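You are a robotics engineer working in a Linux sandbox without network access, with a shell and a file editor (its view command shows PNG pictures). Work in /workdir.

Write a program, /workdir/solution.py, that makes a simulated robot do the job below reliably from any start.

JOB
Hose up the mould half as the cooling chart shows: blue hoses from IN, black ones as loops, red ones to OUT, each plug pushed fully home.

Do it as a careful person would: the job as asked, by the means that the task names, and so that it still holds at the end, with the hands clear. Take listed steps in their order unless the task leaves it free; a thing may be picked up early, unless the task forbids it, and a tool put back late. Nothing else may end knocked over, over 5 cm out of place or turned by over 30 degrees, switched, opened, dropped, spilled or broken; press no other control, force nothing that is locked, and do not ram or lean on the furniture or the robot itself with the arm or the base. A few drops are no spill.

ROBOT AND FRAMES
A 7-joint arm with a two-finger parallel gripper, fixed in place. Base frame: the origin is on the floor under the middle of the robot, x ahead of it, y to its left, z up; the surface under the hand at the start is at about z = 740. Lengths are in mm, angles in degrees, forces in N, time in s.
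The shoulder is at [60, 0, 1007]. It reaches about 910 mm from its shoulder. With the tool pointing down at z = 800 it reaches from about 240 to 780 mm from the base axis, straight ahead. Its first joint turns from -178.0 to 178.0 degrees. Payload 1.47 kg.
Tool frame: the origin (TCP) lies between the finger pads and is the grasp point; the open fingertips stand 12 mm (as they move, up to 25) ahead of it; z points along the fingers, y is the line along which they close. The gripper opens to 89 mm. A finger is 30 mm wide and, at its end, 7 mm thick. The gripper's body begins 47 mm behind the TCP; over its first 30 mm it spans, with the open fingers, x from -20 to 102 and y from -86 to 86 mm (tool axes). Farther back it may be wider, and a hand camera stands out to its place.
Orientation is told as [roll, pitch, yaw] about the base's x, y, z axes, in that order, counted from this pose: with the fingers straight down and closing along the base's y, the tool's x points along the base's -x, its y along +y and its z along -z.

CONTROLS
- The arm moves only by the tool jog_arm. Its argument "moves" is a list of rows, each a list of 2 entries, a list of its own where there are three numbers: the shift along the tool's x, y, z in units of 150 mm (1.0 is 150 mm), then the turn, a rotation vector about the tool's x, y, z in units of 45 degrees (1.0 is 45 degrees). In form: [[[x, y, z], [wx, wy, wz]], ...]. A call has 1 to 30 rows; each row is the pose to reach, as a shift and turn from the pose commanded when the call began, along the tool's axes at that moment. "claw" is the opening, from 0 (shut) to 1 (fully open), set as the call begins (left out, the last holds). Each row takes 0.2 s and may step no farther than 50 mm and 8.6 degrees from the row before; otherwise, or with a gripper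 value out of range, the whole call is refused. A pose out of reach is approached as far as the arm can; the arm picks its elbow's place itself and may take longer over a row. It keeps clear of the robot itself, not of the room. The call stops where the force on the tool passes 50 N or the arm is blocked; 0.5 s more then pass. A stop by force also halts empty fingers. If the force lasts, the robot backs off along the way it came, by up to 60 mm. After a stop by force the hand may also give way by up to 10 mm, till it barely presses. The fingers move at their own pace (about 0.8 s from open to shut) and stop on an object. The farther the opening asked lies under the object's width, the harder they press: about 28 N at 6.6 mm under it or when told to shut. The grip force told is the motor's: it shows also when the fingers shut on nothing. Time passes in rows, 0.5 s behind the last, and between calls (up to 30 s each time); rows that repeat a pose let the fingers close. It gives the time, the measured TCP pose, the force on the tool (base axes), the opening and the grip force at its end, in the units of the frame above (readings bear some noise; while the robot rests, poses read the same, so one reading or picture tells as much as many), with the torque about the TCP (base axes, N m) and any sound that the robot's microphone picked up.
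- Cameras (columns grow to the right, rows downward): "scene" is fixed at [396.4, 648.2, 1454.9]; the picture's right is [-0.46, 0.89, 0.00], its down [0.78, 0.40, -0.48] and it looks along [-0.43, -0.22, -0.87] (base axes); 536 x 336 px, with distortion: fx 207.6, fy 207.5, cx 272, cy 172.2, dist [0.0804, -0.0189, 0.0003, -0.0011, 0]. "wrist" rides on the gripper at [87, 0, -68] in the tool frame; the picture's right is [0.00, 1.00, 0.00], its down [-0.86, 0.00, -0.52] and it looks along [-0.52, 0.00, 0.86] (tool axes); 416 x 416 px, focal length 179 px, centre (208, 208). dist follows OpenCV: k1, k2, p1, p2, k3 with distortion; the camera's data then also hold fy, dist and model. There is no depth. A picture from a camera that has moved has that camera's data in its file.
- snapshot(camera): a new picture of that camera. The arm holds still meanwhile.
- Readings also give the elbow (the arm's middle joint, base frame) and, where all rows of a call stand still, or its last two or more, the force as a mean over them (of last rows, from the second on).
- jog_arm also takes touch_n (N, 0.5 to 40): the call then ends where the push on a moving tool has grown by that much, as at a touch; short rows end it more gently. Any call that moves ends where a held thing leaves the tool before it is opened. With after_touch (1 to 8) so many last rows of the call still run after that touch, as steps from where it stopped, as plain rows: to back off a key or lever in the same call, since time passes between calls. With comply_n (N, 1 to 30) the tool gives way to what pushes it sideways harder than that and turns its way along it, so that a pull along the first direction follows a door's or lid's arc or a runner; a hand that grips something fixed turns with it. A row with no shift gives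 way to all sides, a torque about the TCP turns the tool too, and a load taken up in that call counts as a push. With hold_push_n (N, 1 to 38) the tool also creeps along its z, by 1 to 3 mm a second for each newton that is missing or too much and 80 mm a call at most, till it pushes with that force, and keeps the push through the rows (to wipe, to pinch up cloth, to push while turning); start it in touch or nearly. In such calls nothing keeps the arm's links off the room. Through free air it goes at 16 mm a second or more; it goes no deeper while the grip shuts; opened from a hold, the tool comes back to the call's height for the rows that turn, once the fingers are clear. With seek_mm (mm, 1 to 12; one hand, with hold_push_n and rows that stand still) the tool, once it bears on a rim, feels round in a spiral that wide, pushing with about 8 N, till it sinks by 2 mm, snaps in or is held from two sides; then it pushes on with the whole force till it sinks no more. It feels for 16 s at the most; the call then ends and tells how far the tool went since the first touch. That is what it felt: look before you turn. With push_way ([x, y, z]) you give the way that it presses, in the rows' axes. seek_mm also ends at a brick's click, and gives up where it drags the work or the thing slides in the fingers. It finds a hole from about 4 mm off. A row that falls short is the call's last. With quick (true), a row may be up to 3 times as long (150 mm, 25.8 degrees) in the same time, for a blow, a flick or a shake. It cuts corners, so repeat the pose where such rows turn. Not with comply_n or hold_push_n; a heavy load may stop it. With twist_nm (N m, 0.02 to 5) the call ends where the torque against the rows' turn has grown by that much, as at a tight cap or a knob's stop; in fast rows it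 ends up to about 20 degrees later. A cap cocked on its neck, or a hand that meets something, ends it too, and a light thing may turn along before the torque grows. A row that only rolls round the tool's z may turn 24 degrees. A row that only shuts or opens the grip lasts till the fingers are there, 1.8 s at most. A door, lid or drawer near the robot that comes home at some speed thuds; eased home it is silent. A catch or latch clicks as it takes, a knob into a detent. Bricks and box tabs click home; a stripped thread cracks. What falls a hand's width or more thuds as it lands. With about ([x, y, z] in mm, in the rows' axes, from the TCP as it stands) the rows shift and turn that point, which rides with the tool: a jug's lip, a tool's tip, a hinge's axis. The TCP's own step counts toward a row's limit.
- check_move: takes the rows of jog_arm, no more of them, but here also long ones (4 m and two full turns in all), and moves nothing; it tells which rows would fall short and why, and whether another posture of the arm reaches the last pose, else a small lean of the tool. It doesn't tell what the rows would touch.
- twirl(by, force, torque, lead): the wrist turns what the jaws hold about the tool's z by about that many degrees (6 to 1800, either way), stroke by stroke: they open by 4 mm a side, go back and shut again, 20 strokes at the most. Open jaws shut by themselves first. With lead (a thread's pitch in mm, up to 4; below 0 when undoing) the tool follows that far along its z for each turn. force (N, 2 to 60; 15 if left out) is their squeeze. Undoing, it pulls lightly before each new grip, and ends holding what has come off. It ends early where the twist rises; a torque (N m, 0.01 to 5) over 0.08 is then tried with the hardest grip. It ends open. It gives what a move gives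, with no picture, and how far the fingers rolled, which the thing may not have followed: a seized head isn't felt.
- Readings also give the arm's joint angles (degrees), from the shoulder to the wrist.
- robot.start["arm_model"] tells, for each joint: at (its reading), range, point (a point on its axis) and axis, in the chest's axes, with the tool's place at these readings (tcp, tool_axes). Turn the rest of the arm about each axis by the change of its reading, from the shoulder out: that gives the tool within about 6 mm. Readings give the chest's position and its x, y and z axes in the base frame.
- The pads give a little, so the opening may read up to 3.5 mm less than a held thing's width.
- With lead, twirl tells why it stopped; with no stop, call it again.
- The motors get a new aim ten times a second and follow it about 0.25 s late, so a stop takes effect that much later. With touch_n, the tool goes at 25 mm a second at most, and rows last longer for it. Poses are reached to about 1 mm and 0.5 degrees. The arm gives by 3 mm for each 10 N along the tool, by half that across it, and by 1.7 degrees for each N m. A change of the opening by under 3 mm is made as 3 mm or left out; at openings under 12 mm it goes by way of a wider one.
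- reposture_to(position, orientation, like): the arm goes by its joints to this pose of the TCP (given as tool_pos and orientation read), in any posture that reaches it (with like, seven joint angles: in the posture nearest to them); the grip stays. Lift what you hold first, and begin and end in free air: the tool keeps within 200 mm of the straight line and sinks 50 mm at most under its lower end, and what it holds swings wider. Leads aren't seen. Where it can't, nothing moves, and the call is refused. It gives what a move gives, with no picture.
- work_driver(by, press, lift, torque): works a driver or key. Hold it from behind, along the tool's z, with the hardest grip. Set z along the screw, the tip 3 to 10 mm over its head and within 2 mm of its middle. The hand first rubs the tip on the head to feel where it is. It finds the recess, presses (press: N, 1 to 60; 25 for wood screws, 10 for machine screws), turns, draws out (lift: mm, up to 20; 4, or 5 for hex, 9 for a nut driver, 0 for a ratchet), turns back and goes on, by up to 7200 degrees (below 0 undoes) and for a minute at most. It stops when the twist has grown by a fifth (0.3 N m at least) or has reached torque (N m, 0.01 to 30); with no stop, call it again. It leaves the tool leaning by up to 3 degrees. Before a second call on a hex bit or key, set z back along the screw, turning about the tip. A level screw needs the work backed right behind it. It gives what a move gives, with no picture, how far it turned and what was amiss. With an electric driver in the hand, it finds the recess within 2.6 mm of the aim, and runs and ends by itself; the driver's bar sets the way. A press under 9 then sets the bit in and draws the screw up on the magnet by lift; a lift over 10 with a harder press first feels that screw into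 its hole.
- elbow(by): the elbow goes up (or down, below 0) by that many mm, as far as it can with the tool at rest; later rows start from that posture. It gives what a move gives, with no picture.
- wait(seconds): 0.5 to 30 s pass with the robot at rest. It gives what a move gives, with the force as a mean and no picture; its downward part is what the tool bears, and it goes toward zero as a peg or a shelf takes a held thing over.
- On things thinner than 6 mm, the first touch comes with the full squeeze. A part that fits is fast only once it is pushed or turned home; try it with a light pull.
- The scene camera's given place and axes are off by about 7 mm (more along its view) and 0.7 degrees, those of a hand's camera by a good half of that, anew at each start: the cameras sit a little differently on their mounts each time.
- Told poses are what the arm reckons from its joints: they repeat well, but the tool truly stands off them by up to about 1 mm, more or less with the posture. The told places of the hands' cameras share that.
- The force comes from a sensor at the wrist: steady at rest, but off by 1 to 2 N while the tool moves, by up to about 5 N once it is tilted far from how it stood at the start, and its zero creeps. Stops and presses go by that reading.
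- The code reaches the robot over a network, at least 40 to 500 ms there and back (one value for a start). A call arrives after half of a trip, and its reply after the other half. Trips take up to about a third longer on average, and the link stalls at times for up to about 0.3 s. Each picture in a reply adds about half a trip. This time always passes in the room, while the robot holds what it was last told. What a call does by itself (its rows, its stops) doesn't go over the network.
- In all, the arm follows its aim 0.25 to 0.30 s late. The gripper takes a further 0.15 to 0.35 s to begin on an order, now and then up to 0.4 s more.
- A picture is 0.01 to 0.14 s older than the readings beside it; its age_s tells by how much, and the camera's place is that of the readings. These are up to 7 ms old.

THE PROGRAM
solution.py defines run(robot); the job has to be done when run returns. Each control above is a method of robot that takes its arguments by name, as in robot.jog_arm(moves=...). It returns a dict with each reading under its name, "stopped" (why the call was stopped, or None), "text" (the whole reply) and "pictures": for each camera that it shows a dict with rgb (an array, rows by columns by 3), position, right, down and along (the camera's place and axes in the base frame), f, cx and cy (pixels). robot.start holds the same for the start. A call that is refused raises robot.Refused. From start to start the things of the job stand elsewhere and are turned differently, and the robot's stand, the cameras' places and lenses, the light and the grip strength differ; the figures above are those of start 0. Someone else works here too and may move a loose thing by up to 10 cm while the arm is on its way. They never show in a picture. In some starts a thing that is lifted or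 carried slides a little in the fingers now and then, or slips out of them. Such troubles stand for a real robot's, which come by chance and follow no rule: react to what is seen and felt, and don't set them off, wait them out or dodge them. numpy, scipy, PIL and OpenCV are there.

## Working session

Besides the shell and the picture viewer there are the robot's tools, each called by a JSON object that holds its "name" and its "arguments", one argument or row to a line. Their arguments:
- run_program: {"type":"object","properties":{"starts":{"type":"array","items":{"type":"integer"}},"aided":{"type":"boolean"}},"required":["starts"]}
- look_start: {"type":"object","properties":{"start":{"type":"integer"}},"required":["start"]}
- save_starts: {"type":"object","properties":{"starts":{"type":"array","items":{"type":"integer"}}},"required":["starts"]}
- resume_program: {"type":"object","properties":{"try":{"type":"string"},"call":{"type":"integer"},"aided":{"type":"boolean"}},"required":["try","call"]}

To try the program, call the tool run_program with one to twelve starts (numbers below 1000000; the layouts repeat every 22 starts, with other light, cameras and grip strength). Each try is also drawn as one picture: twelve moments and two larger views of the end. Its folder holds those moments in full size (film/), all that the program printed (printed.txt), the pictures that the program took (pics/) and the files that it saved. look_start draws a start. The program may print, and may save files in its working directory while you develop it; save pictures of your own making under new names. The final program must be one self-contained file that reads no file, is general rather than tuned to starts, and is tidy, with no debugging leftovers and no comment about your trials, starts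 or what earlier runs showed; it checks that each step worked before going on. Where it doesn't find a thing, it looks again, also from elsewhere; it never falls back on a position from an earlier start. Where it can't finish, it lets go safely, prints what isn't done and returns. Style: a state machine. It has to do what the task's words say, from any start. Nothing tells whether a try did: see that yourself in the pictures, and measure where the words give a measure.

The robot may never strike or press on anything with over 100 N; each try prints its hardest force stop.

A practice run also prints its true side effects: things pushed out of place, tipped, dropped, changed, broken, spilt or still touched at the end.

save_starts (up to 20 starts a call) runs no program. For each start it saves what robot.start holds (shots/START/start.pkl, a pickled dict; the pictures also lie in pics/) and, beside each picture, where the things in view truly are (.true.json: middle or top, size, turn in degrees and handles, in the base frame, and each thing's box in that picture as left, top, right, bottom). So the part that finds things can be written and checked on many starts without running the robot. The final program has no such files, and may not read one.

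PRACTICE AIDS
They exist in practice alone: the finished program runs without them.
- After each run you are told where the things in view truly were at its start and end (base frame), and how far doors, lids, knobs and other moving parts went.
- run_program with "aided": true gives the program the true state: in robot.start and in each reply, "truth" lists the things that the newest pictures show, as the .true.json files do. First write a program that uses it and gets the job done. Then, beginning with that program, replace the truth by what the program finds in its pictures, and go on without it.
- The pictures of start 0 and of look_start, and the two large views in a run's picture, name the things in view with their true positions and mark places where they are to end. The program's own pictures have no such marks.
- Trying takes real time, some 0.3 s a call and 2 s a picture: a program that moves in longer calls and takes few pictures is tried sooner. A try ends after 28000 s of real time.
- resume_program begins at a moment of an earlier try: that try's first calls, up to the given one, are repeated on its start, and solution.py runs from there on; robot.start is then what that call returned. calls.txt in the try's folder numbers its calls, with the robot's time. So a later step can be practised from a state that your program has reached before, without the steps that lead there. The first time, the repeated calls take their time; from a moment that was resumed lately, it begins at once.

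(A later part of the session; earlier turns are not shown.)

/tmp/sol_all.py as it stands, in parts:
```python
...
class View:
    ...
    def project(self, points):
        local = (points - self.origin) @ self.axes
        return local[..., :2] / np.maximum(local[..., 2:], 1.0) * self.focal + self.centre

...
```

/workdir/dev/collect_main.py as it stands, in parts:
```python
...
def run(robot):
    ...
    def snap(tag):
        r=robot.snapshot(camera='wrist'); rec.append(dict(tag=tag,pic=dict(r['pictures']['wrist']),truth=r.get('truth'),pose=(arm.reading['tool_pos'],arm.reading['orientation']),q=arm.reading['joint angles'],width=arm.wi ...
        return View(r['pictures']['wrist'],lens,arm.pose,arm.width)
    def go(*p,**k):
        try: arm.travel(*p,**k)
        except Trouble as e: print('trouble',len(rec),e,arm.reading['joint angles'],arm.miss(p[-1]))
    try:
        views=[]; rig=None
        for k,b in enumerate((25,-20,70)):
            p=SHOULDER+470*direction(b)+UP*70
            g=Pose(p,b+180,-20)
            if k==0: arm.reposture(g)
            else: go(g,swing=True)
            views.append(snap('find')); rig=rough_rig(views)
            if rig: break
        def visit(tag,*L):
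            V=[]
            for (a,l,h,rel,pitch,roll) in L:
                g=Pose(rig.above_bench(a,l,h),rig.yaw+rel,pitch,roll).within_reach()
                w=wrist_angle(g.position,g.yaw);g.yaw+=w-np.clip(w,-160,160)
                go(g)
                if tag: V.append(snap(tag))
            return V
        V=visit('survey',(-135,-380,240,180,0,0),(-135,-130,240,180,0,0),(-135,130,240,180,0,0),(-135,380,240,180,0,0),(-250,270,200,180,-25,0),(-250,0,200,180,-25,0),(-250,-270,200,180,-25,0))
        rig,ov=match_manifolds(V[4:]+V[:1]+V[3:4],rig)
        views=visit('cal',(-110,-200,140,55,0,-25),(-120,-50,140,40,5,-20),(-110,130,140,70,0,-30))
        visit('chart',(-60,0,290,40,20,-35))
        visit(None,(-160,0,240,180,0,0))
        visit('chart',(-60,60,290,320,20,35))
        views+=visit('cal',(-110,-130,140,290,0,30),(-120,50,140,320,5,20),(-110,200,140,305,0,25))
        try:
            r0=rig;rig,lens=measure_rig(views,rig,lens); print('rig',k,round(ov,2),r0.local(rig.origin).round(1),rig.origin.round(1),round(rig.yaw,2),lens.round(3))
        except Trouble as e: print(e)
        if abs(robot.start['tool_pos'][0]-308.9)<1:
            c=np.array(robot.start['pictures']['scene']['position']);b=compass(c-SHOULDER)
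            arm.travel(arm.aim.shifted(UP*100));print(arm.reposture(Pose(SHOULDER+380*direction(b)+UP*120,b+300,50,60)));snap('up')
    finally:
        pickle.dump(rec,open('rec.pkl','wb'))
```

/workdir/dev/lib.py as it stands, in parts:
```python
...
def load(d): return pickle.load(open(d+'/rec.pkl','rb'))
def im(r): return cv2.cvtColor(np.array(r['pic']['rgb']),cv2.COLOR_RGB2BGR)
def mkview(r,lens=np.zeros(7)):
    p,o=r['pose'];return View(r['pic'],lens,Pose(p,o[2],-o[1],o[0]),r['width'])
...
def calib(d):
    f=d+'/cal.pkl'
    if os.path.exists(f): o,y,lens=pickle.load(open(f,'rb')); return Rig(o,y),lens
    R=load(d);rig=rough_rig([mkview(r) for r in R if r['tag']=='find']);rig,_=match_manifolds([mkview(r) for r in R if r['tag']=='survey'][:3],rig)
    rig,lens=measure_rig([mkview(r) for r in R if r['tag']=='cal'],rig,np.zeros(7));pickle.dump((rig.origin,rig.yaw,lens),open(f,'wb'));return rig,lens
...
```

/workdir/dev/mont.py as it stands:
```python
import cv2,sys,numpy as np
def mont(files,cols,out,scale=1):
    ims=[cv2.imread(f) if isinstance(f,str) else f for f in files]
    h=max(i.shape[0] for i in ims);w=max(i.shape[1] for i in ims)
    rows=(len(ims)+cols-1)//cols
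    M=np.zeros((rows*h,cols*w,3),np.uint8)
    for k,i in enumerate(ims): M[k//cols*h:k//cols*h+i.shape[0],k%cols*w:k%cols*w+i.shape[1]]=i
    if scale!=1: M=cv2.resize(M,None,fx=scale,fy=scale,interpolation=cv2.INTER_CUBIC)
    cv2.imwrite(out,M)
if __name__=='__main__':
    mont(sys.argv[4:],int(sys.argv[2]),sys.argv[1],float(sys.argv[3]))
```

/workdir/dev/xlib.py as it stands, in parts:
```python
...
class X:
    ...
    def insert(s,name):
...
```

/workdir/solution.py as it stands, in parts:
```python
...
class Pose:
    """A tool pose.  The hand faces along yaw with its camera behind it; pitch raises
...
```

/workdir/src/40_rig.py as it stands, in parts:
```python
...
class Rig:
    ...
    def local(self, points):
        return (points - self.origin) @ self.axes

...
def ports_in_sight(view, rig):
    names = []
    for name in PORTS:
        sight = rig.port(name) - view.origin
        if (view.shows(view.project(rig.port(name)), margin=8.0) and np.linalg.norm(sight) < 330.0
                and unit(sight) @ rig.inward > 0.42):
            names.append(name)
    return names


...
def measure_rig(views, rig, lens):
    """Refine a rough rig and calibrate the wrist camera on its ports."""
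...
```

{"name": "run_program", "arguments": {
  "starts": [0,13],
  "aided": true
}}

```text
start 0: the program ran to its end; ended at 58 s after 36 calls; force stops 0; side effects: none; picture: runs/013_start0/film.png
truly, at the start (base frame, mm): blue hose middle [366.0, 540.0, 744.0]; blue hose plug middle [253.0, 679.0, 748.0], turned 36.0 degrees; blue hose plug middle [480.0, 400.0, 748.0], turned 21.0 degrees; blue hose middle [294.0, 582.0, 744.0]; blue hose plug middle [168.0, 710.0, 748.0], turned 43.0 degrees; blue hose plug middle [421.0, 454.0, 748.0], turned -134.0 degrees; black hose middle [333.0, 460.0, 744.0]; black hose plug middle [248.0, 582.0, 748.0], turned -135.0 degrees; black hose plug middle [404.0, 328.0, 748.0], turned 24.0 degrees; black hose middle [541.0, 129.0, 744.0]; black hose plug middle [428.0, 228.0, 748.0], turned 47.0 degrees; black hose plug middle [653.0, 30.0, 748.0], turned -126.0 degrees; red hose middle [537.0, 245.0, 744.0]; red hose plug middle [417.0, 379.0, 748.0], turned 39.0 degrees; red hose plug middle [657.0, 111.0, 748.0], turned 37.0 degrees; red hose middle [700.0, 193.0, 744.0]
truly, at the end (base frame, mm): blue hose middle [366.0, 540.0, 744.0]; blue hose plug middle [253.0, 679.0, 748.0], turned 36.0 degrees; blue hose plug middle [480.0, 400.0, 748.0], turned 21.0 degrees; blue hose middle [294.0, 582.0, 744.0]; blue hose plug middle [168.0, 710.0, 748.0], turned 43.0 degrees; blue hose plug middle [421.0, 454.0, 748.0], turned -134.0 degrees; black hose middle [333.0, 460.0, 744.0]; black hose plug middle [248.0, 582.0, 748.0], turned -135.0 degrees; black hose plug middle [404.0, 328.0, 748.0], turned 24.0 degrees; black hose middle [541.0, 129.0, 744.0]; black hose plug middle [428.0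, 228.0, 748.0], turned 47.0 degrees; black hose plug middle [653.0, 30.0, 748.0], turned -126.0 degrees; red hose middle [537.0, 245.0, 744.0]; red hose plug middle [417.0, 379.0, 748.0], turned 39.0 degrees; red hose plug middle [657.0, 111.0, 748.0], turned 37.0 degrees; red hose middle [700.0, 193.0, 744.0]
rig 0 0.99 [-9.6 -5.3 -1.3] [536.6 417.6 786.7] 45.03 [ 5.104  2.26   0.774 -0.    -0.006  0.006  0.   ]
True

start 13: the program ran to its end; ended at 53 s after 37 calls; force stops 0; side effects: none; picture: runs/013_start13/film.png
truly, at the start (base frame, mm): blue hose middle [366.0, 406.0, 744.0]; blue hose plug middle [244.0, 537.0, 748.0], turned 40.0 degrees; blue hose plug middle [489.0, 274.0, 748.0], turned -121.0 degrees; blue hose middle [291.0, 267.0, 744.0]; blue hose plug middle [166.0, 396.0, 748.0], turned 41.0 degrees; blue hose plug middle [417.0, 138.0, 748.0], turned -121.0 degrees; black hose middle [220.0, 287.0, 744.0]; black hose plug middle [101.0, 377.0, 748.0], turned 51.0 degrees; black hose plug middle [340.0, 196.0, 748.0], turned -122.0 degrees; black hose middle [633.0, -22.0, 744.0]; black hose plug middle [506.0, 57.0, 748.0], turned 56.0 degrees; black hose plug middle [760.0, -102.0, 748.0], turned -116.0 degrees; red hose middle [514.0, 164.0, 745.0]; red hose plug middle [403.0, 304.0, 748.0], turned 43.0 degrees; red hose plug middle [614.0, 15.0, 748.0], turned -140.0 degrees; red hose middle [591.0, 103.0, 747.0]
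truly, at the end (base frame, mm): blue hose middle [366.0, 406.0, 744.0]; blue hose plug middle [244.0, 537.0, 748.0], turned 40.0 degrees; blue hose plug middle [489.0, 274.0, 748.0], turned -121.0 degrees; blue hose middle [291.0, 267.0, 744.0]; blue hose plug middle [166.0, 396.0, 748.0], turned 41.0 degrees; blue hose plug middle [417.0, 138.0, 748.0], turned -121.0 degrees; black hose middle [220.0, 287.0, 744.0]; black hose plug middle [101.0, 377.0, 748.0], turned 51.0 degrees; black hose plug middle [340.0, 196.0, 748.0], turned -122.0 degrees; black hose middle [633.0, -22.0, 744.0]; black hose plug middle [506.0, 57.0, 748.0], turned 56.0 degrees; black hose plug middle [760.0, -102.0, 748.0], turned -116.0 degrees; red hose middle [514.0, 164.0, 745.0]; red hose plug middle [403.0, 304.0, 748.0], turned 43.0 degrees; red hose plug middle [614.0, 15.0, 748.0], turned -140.0 degrees; red hose middle [591.0, 103.0, 747.0]
rig 0 0.93 [-9.3 -2.   1.2] [501.2 311.5 789.2] 44.99 [ 9.820e-01 -3.542e+00  4.170e+00  5.000e-03  1.000e-03  1.000e-03
  0.000e+00]
```

```bash
cd /workdir && cat > dev/t1.py <<'E'
import sys; sys.path.insert(0,'/workdir/dev')
from lib import *
R=load('runs/013_start0');print([r['tag'] for r in R]);print(calib('runs/010_start0')[0].origin,calib('runs/010_start0')[1].round(3))
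I=[cv2.resize(im(r),(300,300),interpolation=cv2.INTER_AREA) for r in R]
v=mkview(R[-1]);uv=v.project(np.array([396,648,1455.]))*300/416;cv2.circle(I[-1],tuple(uv.astype(int).tolist()),12,(0,0,255),1);print(uv)
I=[I[i] for i in (0,1,3,5,6,8,9,10,11,12,14,16)]
cv2.imwrite('dev/a.png',np.vstack([np.hstack(I[k:k+4]) for k in (0,4,8)]))
E
python3 dev/t1.py
```

```text
['find', 'survey', 'survey', 'survey', 'survey', 'survey', 'survey', 'survey', 'cal', 'cal', 'cal', 'chart', 'chart', 'cal', 'cal', 'cal', 'up']
[536.20498375 417.28604998 787.54503268] [ 4.861e+00  2.244e+00 -1.980e-01 -1.000e-03 -6.000e-03  5.000e-03
  1.000e-03]
[208.80590357 212.42422322]
```

View /workdir/dev/a.png

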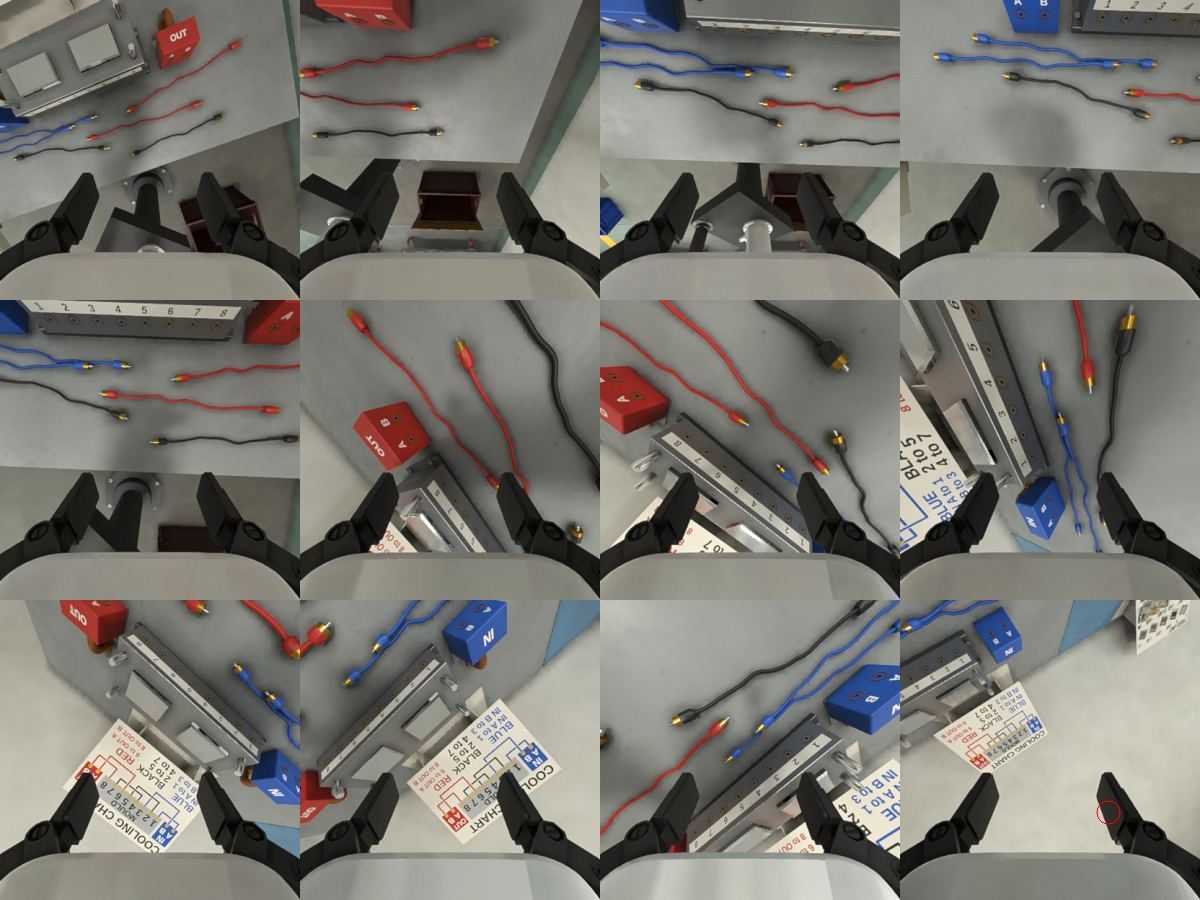

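```bash
cd /workdir
python3 - <<'E'
s=open('dev/collect_main.py').read()
a=s.index("        visit('chart',(-60,0,290");b=s.index("        views+=visit('cal'")
s=s[:a]+"        visit(None,(-160,0,240,180,0,0))\n        visit('chart',(-50,-40,220,180,-60,0),(-50,80,220,180,-60,0))\n        visit(None,(-160,0,240,180,0,0))\n"+s[b:]
a=s.index("        if abs(robot.start");b=s.index("    finally:")
s=s[:a]+s[b:]
s=s.replace("measure_rig(views,rig,lens); print('rig',k,round(ov,2),r0.local(rig.origin).round(1),rig.origin.round(1),round(rig.yaw,2),lens.round(3))","measure_rig(views+V[4:],rig,lens); print('rig',k,round(ov,2),r0.local(rig.origin).round(1),rig.origin.round(1),round(rig.yaw,2))")
open('dev/collect_main.py','w').write(s)
E
sed -i 's/np.linalg.norm(sight) < 330.0/np.linalg.norm(sight) < 360.0/' src/40_rig.py
cat src/*.py dev/collect_main.py > solution.py
```

```text
(no output)
```

{"name": "run_program", "arguments": {
  "starts": [0,1,2,3,4,5,6,7,8,9,10],
  "aided": true
}}

```text
start 0: the program ran to its end; ended at 48 s after 34 calls; force stops 0; side effects: none; picture: runs/014_start0/film.png
truly, at the start (base frame, mm): blue hose middle [366.0, 540.0, 744.0]; blue hose plug middle [253.0, 679.0, 748.0], turned 36.0 degrees; blue hose plug middle [480.0, 400.0, 748.0], turned 21.0 degrees; blue hose middle [294.0, 582.0, 744.0]; blue hose plug middle [168.0, 710.0, 748.0], turned 43.0 degrees; blue hose plug middle [421.0, 454.0, 748.0], turned -134.0 degrees; black hose middle [333.0, 460.0, 744.0]; black hose plug middle [248.0, 582.0, 748.0], turned -135.0 degrees; black hose plug middle [404.0, 328.0, 748.0], turned 24.0 degrees; black hose middle [541.0, 129.0, 744.0]; black hose plug middle [428.0, 228.0, 748.0], turned 47.0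 degrees; black hose plug middle [653.0, 30.0, 748.0], turned -126.0 degrees; red hose middle [537.0, 245.0, 744.0]; red hose plug middle [417.0, 379.0, 748.0], turned 39.0 degrees; red hose plug middle [657.0, 111.0, 748.0], turned 37.0 degrees; red hose middle [700.0, 193.0, 744.0]
truly, at the end (base frame, mm): blue hose middle [366.0, 540.0, 744.0]; blue hose plug middle [253.0, 679.0, 748.0], turned 36.0 degrees; blue hose plug middle [480.0, 400.0, 748.0], turned 21.0 degrees; blue hose middle [294.0, 582.0, 744.0]; blue hose plug middle [168.0, 710.0, 748.0], turned 43.0 degrees; blue hose plug middle [421.0, 454.0, 748.0], turned -134.0 degrees; black hose middle [333.0, 460.0, 744.0]; black hose plug middle [248.0, 582.0, 748.0], turned -135.0 degrees; black hose plug middle [404.0, 328.0, 748.0], turned 24.0 degrees; black hose middle [541.0, 129.0, 744.0]; black hose plug middle [428.0, 228.0, 748.0], turned 47.0 degrees; black hose plug middle [653.0, 30.0, 748.0], turned -126.0 degrees; red hose middle [537.0, 245.0, 744.0]; red hose plug middle [417.0, 379.0, 748.0], turned 39.0 degrees; red hose plug middle [657.0, 111.0, 748.0], turned 37.0 degrees; red hose middle [700.0, 193.0, 744.0]
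rig 0 0.99 [-10.2  -5.4  -0.1] [536.2 417.1 787.9] 45.01

start 1: the program ran to its end; ended at 52 s after 42 calls; force stops 0; side effects: none; picture: runs/014_start1/film.png
truly, at the start (base frame, mm): blue hose middle [327.0, 461.0, 744.0]; blue hose plug middle [193.0, 581.0, 748.0], turned 45.0 degrees; blue hose plug middle [461.0, 341.0, 748.0], turned -116.0 degrees; blue hose middle [291.0, 570.0, 744.0]; blue hose plug middle [165.0, 698.0, 748.0], turned 42.0 degrees; blue hose plug middle [417.0, 442.0, 748.0], turned -120.0 degrees; black hose middle [229.0, 388.0, 744.0]; black hose plug middle [106.0, 473.0, 748.0], turned 53.0 degrees; black hose plug middle [352.0, 302.0, 748.0], turned -120.0 degrees; black hose middle [499.0, 112.0, 744.0]; black hose plug middle [391.0, 215.0, 748.0], turned 44.0 degrees; black hose plug middle [607.0, 8.0, 748.0], turned -129.0 degrees; red hose middle [603.0, 64.0, 744.0]; red hose plug middle [460.0, 172.0, 748.0], turned 50.0 degrees; red hose plug middle [747.0, -44.0, 748.0], turned 49.0 degrees; red hose middle [607.0, 206.0, 744.0]
truly, at the end (base frame, mm): blue hose middle [327.0, 461.0, 744.0]; blue hose plug middle [461.0, 341.0, 748.0], turned -116.0 degrees; blue hose plug middle [417.0, 442.0, 748.0], turned -120.0 degrees; black hose middle [229.0, 388.0, 744.0]; black hose plug middle [352.0, 302.0, 748.0], turned -120.0 degrees; black hose middle [499.0, 112.0, 744.0]; black hose plug middle [391.0, 215.0, 748.0], turned 44.0 degrees; black hose plug middle [607.0, 8.0, 748.0], turned -129.0 degrees; red hose middle [603.0, 64.0, 744.0]; red hose plug middle [460.0, 172.0, 748.0], turned 50.0 degrees; red hose plug middle [747.0, -44.0, 748.0], turned 49.0 degrees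; red hose middle [607.0, 206.0, 744.0]; red hose plug middle [448.0, 291.0, 748.0], turned 59.0 degrees; red hose plug middle [765.0, 121.0, 748.0], turned 57.0 degrees; cooling chart middle [651.0, 582.0, 915.0], turned -45.0 degrees
trouble 13 the arm fell short of its aim (not reached) [166.4, -67.4, -80.1, 104.8, 102.0, -94.3, -175.2] (np.float64(103.30918206623333), np.float64(68.75956404624176))
trouble 14 the arm fell short of its aim (not reached) [166.4, -68.6, -79.1, 106.4, 100.6, -94.9, -175.3] (np.float64(115.30318438597348), np.float64(95.63543086695118))
trouble 15 the arm fell short of its aim (not reached) [167.5, -69.9, -78.2, 109.3, 98.8, -94.8, -175.5] (np.float64(238.13993593420383), np.float64(76.48224048349665))
rig 0 0.98 [-4.9 -7.2 -0.6] [501.2 382.  787.4] 45.01

start 2: the program ran to its end; ended at 65 s after 42 calls; force stops 0; side effects: none; picture: runs/014_start2/film.png
truly, at the start (base frame, mm): blue hose middle [331.0, 475.0, 744.0]; blue hose plug middle [222.0, 618.0, 748.0], turned 35.0 degrees; blue hose plug middle [441.0, 332.0, 748.0], turned -127.0 degrees; blue hose middle [252.0, 477.0, 744.0]; blue hose plug middle [130.0, 609.0, 748.0], turned 40.0 degrees; blue hose plug middle [374.0, 346.0, 748.0], turned -121.0 degrees; black hose middle [153.0, 429.0, 744.0]; black hose plug middle [36.0, 522.0, 748.0], turned 49.0 degrees; black hose plug middle [270.0, 335.0, 748.0], turned -124.0 degrees; black hose middle [467.0, 123.0, 744.0]; black hose plug middle [347.0, 213.0, 748.0], turned 51.0 degrees; black hose plug middle [586.0, 32.0, 748.0], turned -122.0 degrees; red hose middle [650.0, 72.0, 744.0]; red hose plug middle [514.0, 189.0, 748.0], turned 47.0 degrees; red hose plug middle [786.0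, -45.0, 748.0], turned 45.0 degrees; red hose middle [648.0, 166.0, 744.0]
truly, at the end (base frame, mm): blue hose middle [331.0, 475.0, 744.0]; blue hose plug middle [222.0, 618.0, 748.0], turned 35.0 degrees; blue hose plug middle [441.0, 332.0, 748.0], turned -127.0 degrees; blue hose middle [252.0, 477.0, 744.0]; blue hose plug middle [130.0, 609.0, 748.0], turned 40.0 degrees; blue hose plug middle [374.0, 346.0, 748.0], turned -121.0 degrees; black hose middle [153.0, 429.0, 744.0]; black hose plug middle [36.0, 522.0, 748.0], turned 49.0 degrees; black hose plug middle [270.0, 335.0, 748.0], turned -124.0 degrees; black hose middle [467.0, 123.0, 744.0]; black hose plug middle [347.0, 213.0, 748.0], turned 51.0 degrees; black hose plug middle [586.0, 32.0, 748.0], turned -122.0 degrees; red hose middle [650.0, 72.0, 744.0]; red hose plug middle [514.0, 189.0, 748.0], turned 47.0 degrees; red hose plug middle [786.0, -45.0, 748.0], turned 45.0 degrees; red hose middle [648.0, 166.0, 744.0]
trouble 13 the arm fell short of its aim (not reached) [167.5, -67.3, -80.8, 102.4, 102.0, -94.2, -175.5] (np.float64(105.74981192920758), np.float64(69.46281304967077))
trouble 14 the arm fell short of its aim (not reached) [167.4, -68.4, -79.9, 104.0, 100.8, -94.6, -175.1] (np.float64(113.54288316934975), np.float64(97.070653827745))
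trouble 15 the arm fell short of its aim (not reached) [168.0, -69.4, -79.2, 106.4, 99.2, -94.6, -175.0] (np.float64(241.70723446655603), np.float64(79.08542370689175))
rig 0 0.94 [-12.8  -2.   -0.3] [500.6 382.8 787.7] 45.04

start 3: the program ran to its end; ended at 58 s after 40 calls; force stops 0; side effects: none; picture: runs/014_start3/film.png
truly, at the start (base frame, mm): blue hose middle [192.0, 513.0, 744.0]; blue hose plug middle [42.0, 612.0, 748.0], turned 64.0 degrees; blue hose plug middle [334.0, 403.0, 748.0], turned -149.0 degrees; blue hose middle [228.0, 543.0, 748.0]; blue hose plug middle [69.0, 628.0, 748.0], turned -117.0 degrees; blue hose plug middle [389.0, 462.0, 748.0], turned 61.0 degrees; black hose middle [231.0, 407.0, 744.0]; black hose plug middle [107.0, 490.0, 748.0], turned 54.0 degrees; black hose plug middle [356.0, 324.0, 748.0], turned -119.0 degrees; black hose middle [414.0, 136.0, 744.0]; black hose plug middle [316.0, 250.0, 748.0], turned 39.0 degrees; black hose plug middle [511.0, 23.0, 748.0], turned -134.0 degrees; red hose middle [538.0, 151.0, 744.0]; red hose plug middle [417.0, 285.0, 748.0], turned 40.0 degrees; red hose plug middle [659.0, 18.0, 748.0], turned 38.0 degrees; red hose middle [594.0, 199.0, 744.0]
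truly, at the end (base frame, mm): blue hose middle [192.0, 513.0, 744.0]; blue hose plug middle [42.0, 612.0, 748.0], turned 64.0 degrees; blue hose plug middle [334.0, 403.0, 748.0], turned -149.0 degrees; blue hose middle [228.0, 543.0, 748.0]; blue hose plug middle [69.0, 628.0, 748.0], turned -117.0 degrees; blue hose plug middle [389.0, 462.0, 748.0], turned 61.0 degrees; black hose middle [231.0, 407.0, 744.0]; black hose plug middle [107.0, 490.0, 748.0], turned 54.0 degrees; black hose plug middle [356.0, 324.0, 748.0], turned -119.0 degrees; black hose middle [414.0, 136.0, 744.0]; black hose plug middle [316.0, 250.0, 748.0], turned 39.0 degrees; black hose plug middle [511.0, 23.0, 748.0], turned -134.0 degrees; red hose middle [538.0, 151.0, 744.0]; red hose plug middle [417.0, 285.0, 748.0], turned 40.0 degrees; red hose plug middle [659.0, 18.0, 748.0], turned 38.0 degrees; red hose middle [594.0, 199.0, 744.0]
rig 2 0.94 [-11.6  -5.5   0.5] [465.5 417.5 788.5] 45.01

start 4: the program ran to its end; ended at 65 s after 36 calls; force stops 0; side effects: none; picture: runs/014_start4/film.png
truly, at the start (base frame, mm): blue hose middle [345.0, 511.0, 744.0]; blue hose plug middle [263.0, 671.0, 748.0], turned 24.0 degrees; blue hose plug middle [427.0, 351.0, 748.0], turned -105.0 degrees; blue hose middle [428.0, 419.0, 747.0]; blue hose plug middle [305.0, 549.0, 748.0], turned 36.0 degrees; blue hose plug middle [547.0, 284.0, 748.0], turned -138.0 degrees; black hose middle [370.0, 314.0, 744.0]; black hose plug middle [231.0, 370.0, 748.0], turned 66.0 degrees; black hose plug middle [508.0, 257.0, 748.0], turned -107.0 degrees; black hose middle [573.0, -6.0, 744.0]; black hose plug middle [457.0, 89.0, 748.0], turned 49.0 degrees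; black hose plug middle [688.0, -102.0, 748.0], turned -125.0 degrees; red hose middle [743.0, 63.0, 744.0]; red hose plug middle [619.0, 192.0, 748.0], turned 41.0 degrees; red hose plug middle [868.0, -67.0, 748.0], turned 39.0 degrees; red hose middle [701.0, 38.0, 744.0]
truly, at the end (base frame, mm): blue hose middle [345.0, 511.0, 744.0]; blue hose plug middle [263.0, 671.0, 748.0], turned 24.0 degrees; blue hose plug middle [427.0, 351.0, 748.0], turned -105.0 degrees; blue hose middle [428.0, 419.0, 747.0]; blue hose plug middle [305.0, 549.0, 748.0], turned 36.0 degrees; blue hose plug middle [547.0, 284.0, 748.0], turned -138.0 degrees; black hose middle [370.0, 314.0, 744.0]; black hose plug middle [231.0, 370.0, 748.0], turned 66.0 degrees; black hose plug middle [508.0, 257.0, 748.0], turned -107.0 degrees; black hose middle [573.0, -6.0, 744.0]; black hose plug middle [457.0, 89.0, 748.0], turned 49.0 degrees; black hose plug middle [688.0, -102.0, 748.0], turned -125.0 degrees; red hose middle [743.0, 63.0, 744.0]; red hose plug middle [619.0, 192.0, 748.0], turned 41.0 degrees; red hose plug middle [868.0, -67.0, 748.0], turned 39.0 degrees; red hose middle [701.0, 38.0, 744.0]
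rig 0 0.96 [-12.4  -4.8   0.2] [571.1 310.9 788.2] 45.03

start 5: the program ran to its end; ended at 75 s after 50 calls; force stops 0; side effects: none; picture: runs/014_start5/film.png
truly, at the start (base frame, mm): blue hose middle [269.0, 608.0, 744.0]; blue hose plug middle [124.0, 715.0, 748.0], turned 51.0 degrees; blue hose plug middle [414.0, 502.0, 748.0], turned -110.0 degrees; blue hose middle [289.0, 497.0, 744.0]; blue hose plug middle [138.0, 594.0, 748.0], turned 55.0 degrees; blue hose plug middle [441.0, 401.0, 748.0], turned -107.0 degrees; black hose middle [167.0, 500.0, 744.0]; black hose plug middle [67.0, 612.0, 748.0], turned 40.0 degrees; black hose plug middle [267.0, 389.0, 748.0], turned -133.0 degrees; black hose middle [446.0, 198.0, 744.0]; black hose plug middle [328.0, 290.0, 748.0], turned 50.0 degrees; black hose plug middle [563.0, 105.0, 748.0], turned -123.0 degrees; red hose middle [586.0, 150.0, 744.0]; red hose plug middle [473.0, 291.0, 748.0], turned 36.0 degrees; red hose plug middle [698.0, 10.0, 748.0], turned 34.0 degrees; red hose middle [712.0, 227.0, 744.0]
truly, at the end (base frame, mm): blue hose middle [269.0, 608.0, 744.0]; blue hose plug middle [414.0, 502.0, 748.0], turned -110.0 degrees; blue hose middle [289.0, 497.0, 744.0]; blue hose plug middle [441.0, 401.0, 748.0], turned -107.0 degrees; black hose middle [167.0, 500.0, 744.0]; black hose plug middle [267.0, 389.0, 748.0], turned -133.0 degrees; black hose middle [446.0, 198.0, 744.0]; black hose plug middle [328.0, 290.0, 748.0], turned 50.0 degrees; black hose plug middle [563.0, 105.0, 748.0], turned -123.0 degrees; red hose middle [586.0, 150.0, 744.0]; red hose plug middle [473.0, 291.0, 748.0], turned 36.0 degrees; red hose plug middle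 [698.0, 10.0, 748.0], turned 34.0 degrees; red hose middle [712.0, 227.0, 744.0]; red hose plug middle [557.0, 318.0, 748.0], turned 57.0 degrees; red hose plug middle [868.0, 136.0, 748.0], turned 55.0 degrees; cooling chart middle [738.0, 625.0, 915.0], turned -45.0 degrees
trouble 15 the arm fell short of its aim (not reached) [0.9, 66.0, 93.5, 89.5, 102.2, -93.9, -175.3] (np.float64(105.58132352261647), np.float64(69.92996285801203))
trouble 16 the arm fell short of its aim (not reached) [0.7, 66.9, 94.5, 90.8, 101.0, -94.5, -175.5] (np.float64(115.33894016592635), np.float64(97.27546315325803))
trouble 17 the arm fell short of its aim (not reached) [1.0, 67.5, 95.3, 93.4, 99.5, -94.3, -175.5] (np.float64(244.77246385251044), np.float64(79.30144867633223))
rig 2 0.94 [-5.9 -1.  -1.3] [501.2 452.  786.7] 45.01

start 6: the program ran to its end; ended at 51 s after 34 calls; force stops 0; side effects: none; picture: runs/014_start6/film.png
truly, at the start (base frame, mm): blue hose middle [476.0, 379.0, 745.0]; blue hose plug middle [331.0, 486.0, 748.0], turned -126.0 degrees; blue hose plug middle [626.0, 280.0, 748.0], turned 56.0 degrees; blue hose middle [351.0, 489.0, 744.0]; blue hose plug middle [204.0, 593.0, 748.0], turned 52.0 degrees; blue hose plug middle [497.0, 385.0, 748.0], turned -78.0 degrees; black hose middle [364.0, 359.0, 744.0]; black hose plug middle [237.0, 439.0, 748.0], turned 56.0 degrees; black hose plug middle [490.0, 278.0, 748.0], turned -117.0 degrees; black hose middle [590.0, 54.0, 744.0]; black hose plug middle [466.0, 137.0, 748.0], turned 54.0 degrees; black hose plug middle [715.0, -30.0, 748.0], turned -119.0 degrees; red hose middle [673.0, 41.0, 744.0]; red hose plug middle [529.0, 149.0, 748.0], turned 50.0 degrees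; red hose plug middle [816.0, -67.0, 748.0], turned 49.0 degrees; red hose middle [598.0, 119.0, 744.0]
truly, at the end (base frame, mm): blue hose middle [476.0, 379.0, 745.0]; blue hose plug middle [331.0, 486.0, 748.0], turned -126.0 degrees; blue hose plug middle [626.0, 280.0, 748.0], turned 56.0 degrees; blue hose middle [351.0, 489.0, 744.0]; blue hose plug middle [204.0, 593.0, 748.0], turned 52.0 degrees; blue hose plug middle [497.0, 385.0, 748.0], turned -78.0 degrees; black hose middle [364.0, 359.0, 744.0]; black hose plug middle [237.0, 439.0, 748.0], turned 56.0 degrees; black hose plug middle [490.0, 278.0, 748.0], turned -117.0 degrees; black hose plug middle [466.0, 137.0, 748.0], turned 54.0 degrees; red hose middle [598.0, 119.0, 744.0]; red hose plug middle [444.0, 212.0, 748.0], turned 56.0 degrees; cooling chart middle [753.0, 602.0, 915.0], turned -47.0 degrees
rig 0 0.94 [-4.9 -1.  -1.3] [607.8 347.7 786.7] 45.02

start 7: the program ran to its end; ended at 60 s after 48 calls; force stops 0; side effects: none; picture: runs/014_start7/film.png
truly, at the start (base frame, mm): blue hose middle [662.0, 82.0, 744.0]; blue hose plug middle [701.0, 257.0, 748.0], turned -15.0 degrees; blue hose plug middle [623.0, -94.0, 748.0], turned -177.0 degrees; blue hose middle [624.0, -2.0, 744.0]; blue hose plug middle [662.0, 174.0, 748.0], turned -15.0 degrees; blue hose plug middle [587.0, -178.0, 748.0], turned -176.0 degrees; black hose middle [475.0, 91.0, 744.0]; black hose plug middle [461.0, 240.0, 748.0], turned 3.0 degrees; black hose plug middle [489.0, -58.0, 748.0], turned -170.0 degrees; black hose middle [469.0, -455.0, 747.0]; black hose plug middle [448.0, -307.0, 748.0], turned 0.0 degrees; black hose plug middle [484.0, -604.0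, 748.0], turned -172.0 degrees; red hose middle [464.0, -416.0, 745.0]; red hose plug middle [511.0, -243.0, 748.0], turned 172.0 degrees; red hose plug middle [431.0, -592.0, 748.0], turned -7.0 degrees; red hose middle [649.0, -361.0, 744.0]
truly, at the end (base frame, mm): blue hose middle [662.0, 82.0, 744.0]; blue hose plug middle [701.0, 257.0, 748.0], turned -15.0 degrees; blue hose plug middle [623.0, -94.0, 748.0], turned -177.0 degrees; blue hose middle [624.0, -2.0, 744.0]; blue hose plug middle [662.0, 174.0, 748.0], turned -15.0 degrees; blue hose plug middle [587.0, -178.0, 748.0], turned -176.0 degrees; black hose middle [475.0, 91.0, 744.0]; black hose plug middle [461.0, 240.0, 748.0], turned 3.0 degrees; black hose plug middle [489.0, -58.0, 748.0], turned -170.0 degrees; black hose middle [469.0, -455.0, 747.0]; black hose plug middle [448.0, -307.0, 748.0], turned 0.0 degrees; black hose plug middle [484.0, -604.0, 748.0], turned -172.0 degrees; red hose middle [464.0, -416.0, 745.0]; red hose plug middle [511.0, -243.0, 748.0], turned 172.0 degrees; red hose plug middle [431.0, -592.0, 748.0], turned -7.0 degrees; red hose middle [649.0, -361.0, 744.0]
trouble 14 the arm fell short of its aim (not reached) [125.5, -59.5, -97.0, 70.1, 117.5, -93.9, -175.7] (np.float64(155.35015345324797), np.float64(101.58109121766203))
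trouble 15 the arm fell short of its aim (not reached) [124.2, -60.6, -94.4, 72.9, 115.4, -94.1, -175.5] (np.float64(110.61784879264354), np.float64(128.22926844684625))
trouble 16 the arm fell short of its aim (not reached) [122.8, -62.1, -90.6, 78.4, 112.2, -93.9, -175.7] (np.float64(217.89035556965956), np.float64(107.94734917090176))
rig 1 0.94 [-8.3 -5.3 -0.7] [ 675.2 -183.9  787.3] 0.03

start 8: the program ran to its end; ended at 61 s after 46 calls; force stops 0; side effects: none; picture: runs/014_start8/film.png
truly, at the start (base frame, mm): blue hose middle [241.0, 573.0, 744.0]; blue hose plug middle [102.0, 687.0, 748.0], turned 48.0 degrees; blue hose plug middle [380.0, 459.0, 748.0], turned -113.0 degrees; blue hose middle [147.0, 573.0, 744.0]; blue hose plug middle [30.0, 710.0, 748.0], turned 38.0 degrees; blue hose plug middle [265.0, 437.0, 748.0], turned -123.0 degrees; black hose middle [95.0, 502.0, 744.0]; black hose plug middle [-26.0, 590.0, 748.0], turned 52.0 degrees; black hose plug middle [216.0, 414.0, 748.0], turned -121.0 degrees; black hose middle [432.0, 246.0, 744.0]; black hose plug middle [315.0, 339.0, 748.0], turned 50.0 degrees; black hose plug middle [549.0, 152.0, 748.0], turned -123.0 degrees; red hose middle [585.0, 175.0, 744.0]; red hose plug middle [437.0, 276.0, 748.0], turned 53.0 degrees; red hose plug middle [734.0, 74.0, 748.0], turned 51.0 degrees; red hose middle [577.0, 290.0, 745.0]
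truly, at the end (base frame, mm): blue hose middle [241.0, 573.0, 744.0]; blue hose plug middle [102.0, 687.0, 748.0], turned 48.0 degrees; blue hose plug middle [380.0, 459.0, 748.0], turned -113.0 degrees; blue hose middle [147.0, 573.0, 744.0]; blue hose plug middle [30.0, 710.0, 748.0], turned 38.0 degrees; blue hose plug middle [265.0, 437.0, 748.0], turned -123.0 degrees; black hose middle [95.0, 502.0, 744.0]; black hose plug middle [-26.0, 590.0, 748.0], turned 52.0 degrees; black hose plug middle [216.0, 414.0, 748.0], turned -121.0 degrees; black hose middle [432.0, 246.0, 744.0]; black hose plug middle [315.0, 339.0, 748.0], turned 50.0 degrees; black hose plug middle [549.0, 152.0, 748.0], turned -123.0 degrees; red hose middle [585.0, 175.0, 744.0]; red hose plug middle [437.0, 276.0, 748.0], turned 53.0 degrees; red hose plug middle [734.0, 74.0, 748.0], turned 51.0 degrees; red hose middle [577.0, 290.0, 745.0]
trouble 15 the arm fell short of its aim (not reached) [-5.4, 71.1, 101.8, 111.9, 95.6, -94.5, -175.7] (np.float64(79.6077493288701), np.float64(52.501059510389425))
trouble 16 the arm fell short of its aim (not reached) [-5.6, 70.8, 101.9, 113.2, 95.5, -94.3, -175.1] (np.float64(126.83945147637084), np.float64(80.66623446979754))
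trouble 17 the arm fell short of its aim (not reached) [-4.1, 71.6, 102.5, 114.5, 94.5, -94.2, -175.3] (np.float64(256.1123520157792), np.float64(62.71846610400995))
rig 2 0.95 [-5.1 -4.7  0.9] [430.2 452.7 788.9] 45.06

start 9: the program ran to its end; ended at 65 s after 44 calls; force stops 0; side effects: none; picture: runs/014_start9/film.png
truly, at the start (base frame, mm): blue hose middle [250.0, 617.0, 744.0]; blue hose plug middle [144.0, 763.0, 748.0], turned 33.0 degrees; blue hose plug middle [356.0, 472.0, 748.0], turned -128.0 degrees; blue hose middle [198.0, 532.0, 744.0]; blue hose plug middle [66.0, 655.0, 748.0], turned 44.0 degrees; blue hose plug middle [329.0, 410.0, 748.0], turned -117.0 degrees; black hose middle [204.0, 429.0, 744.0]; black hose plug middle [93.0, 530.0, 748.0], turned 46.0 degrees; black hose plug middle [314.0, 328.0, 748.0], turned -127.0 degrees; black hose middle [494.0, 180.0, 744.0]; black hose plug middle [398.0, 295.0, 748.0], turned 38.0 degrees; black hose plug middle [590.0, 65.0, 748.0], turned -135.0 degrees; red hose middle [648.0, 240.0, 744.0]; red hose plug middle [527.0, 373.0, 748.0], turned 40.0 degrees; red hose plug middle [769.0, 107.0, 748.0], turned 38.0 degrees; red hose middle [570.0, 279.0, 744.0]
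truly, at the end (base frame, mm): blue hose middle [250.0, 617.0, 744.0]; blue hose plug middle [356.0, 472.0, 748.0], turned -128.0 degrees; blue hose middle [198.0, 532.0, 744.0]; blue hose plug middle [329.0, 410.0, 748.0], turned -117.0 degrees; black hose middle [204.0, 429.0, 744.0]; black hose plug middle [93.0, 530.0, 748.0], turned 46.0 degrees; black hose plug middle [314.0, 328.0, 748.0], turned -127.0 degrees; black hose middle [494.0, 180.0, 744.0]; black hose plug middle [398.0, 295.0, 748.0], turned 38.0 degrees; black hose plug middle [590.0, 65.0, 748.0], turned -135.0 degrees; red hose middle [648.0, 240.0, 744.0]; red hose plug middle [527.0, 373.0, 748.0], turned 40.0 degrees; red hose plug middle [769.0, 107.0, 748.0], turned 38.0 degrees; red hose middle [570.0, 279.0, 744.0]; red hose plug middle [447.0, 410.0, 748.0], turned 41.0 degrees; red hose plug middle [694.0, 149.0, 748.0], turned 39.0 degrees
trouble 15 the arm fell short of its aim (not reached) [3.7, 65.2, 91.4, 84.7, 103.8, -94.1, -175.6] (np.float64(109.86366167065279), np.float64(72.71429347933596))
trouble 16 the arm fell short of its aim (not reached) [2.9, 66.2, 92.9, 87.1, 102.2, -94.2, -175.4] (np.float64(114.20726576199411), np.float64(99.62753212393994))
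trouble 17 the arm fell short of its aim (not reached) [3.1, 66.8, 93.8, 89.8, 100.6, -94.0, -175.4] (np.float64(241.42116317879496), np.float64(81.61735723361892))
rig 2 0.94 [-13.2  -3.2  -1.1] [501.9 451.8 786.9] 44.97

start 10: the program ran to its end; ended at 76 s after 44 calls; force stops 0; side effects: none; picture: runs/014_start10/film.png
truly, at the start (base frame, mm): blue hose middle [244.0, 616.0, 744.0]; blue hose plug middle [130.0, 755.0, 748.0], turned 36.0 degrees; blue hose plug middle [358.0, 477.0, 748.0], turned -125.0 degrees; blue hose middle [276.0, 482.0, 744.0]; blue hose plug middle [175.0, 631.0, 748.0], turned 31.0 degrees; blue hose plug middle [377.0, 333.0, 748.0], turned -130.0 degrees; black hose middle [207.0, 418.0, 744.0]; black hose plug middle [156.0, 559.0, 748.0], turned 18.0 degrees; black hose plug middle [258.0, 277.0, 748.0], turned -155.0 degrees; black hose middle [435.0, 143.0, 744.0]; black hose plug middle [311.0, 227.0, 748.0], turned 54.0 degrees; black hose plug middle [558.0, 59.0, 748.0], turned -119.0 degrees; red hose middle [679.0, 166.0, 744.0]; red hose plug middle [531.0, 267.0, 748.0], turned 53.0 degrees; red hose plug middle [827.0, 64.0, 748.0], turned 51.0 degrees; red hose middle [460.0, 244.0, 744.0]
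truly, at the end (base frame, mm): blue hose middle [244.0, 616.0, 744.0]; blue hose plug middle [130.0, 755.0, 748.0], turned 36.0 degrees; blue hose plug middle [358.0, 477.0, 748.0], turned -125.0 degrees; blue hose middle [276.0, 482.0, 744.0]; blue hose plug middle [175.0, 631.0, 748.0], turned 31.0 degrees; blue hose plug middle [377.0, 333.0, 748.0], turned -130.0 degrees; black hose middle [207.0, 418.0, 744.0]; black hose plug middle [156.0, 559.0, 748.0], turned 18.0 degrees; black hose middle [435.0, 143.0, 744.0]; black hose plug middle [311.0, 227.0, 748.0], turned 54.0 degrees; black hose plug middle [558.0, 59.0, 748.0], turned -119.0 degrees; red hose middle [679.0, 166.0, 744.0]; red hose plug middle [531.0, 267.0, 748.0], turned 53.0 degrees; red hose plug middle [827.0, 64.0, 748.0], turned 51.0 degrees; red hose middle [460.0, 244.0, 744.0]; red hose plug middle [299.0, 324.0, 748.0], turned 61.0 degrees
rig 2 0.94 [-4.8  1.2  0.4] [464.4 418.1 788.4] 45.06
```

```bash
cd /workdir
python3 - <<'E'
s=open('dev/collect_main.py').read()
a=s.index("        visit(None,(-160,0,240");b=s.index("        views+=visit('cal'")
s=s[:a]+"        visit(None,(-160,0,280,30,0,0))\n        visit('chart',(-40,-60,350,0,42,0))\n        visit(None,(-160,0,280,30,0,0),(-160,0,280,330,0,0))\n        visit('chart',(-40,80,350,360,42,0))\n        visit(None,(-160,0,280,330,0,0))\n"+s[b:]
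s=s.replace("(25,-20,70)","(40,-10,85)")
open('dev/collect_main.py','w').write(s)
E
cat src/*.py dev/collect_main.py > solution.py
```

```text
(no output)
```

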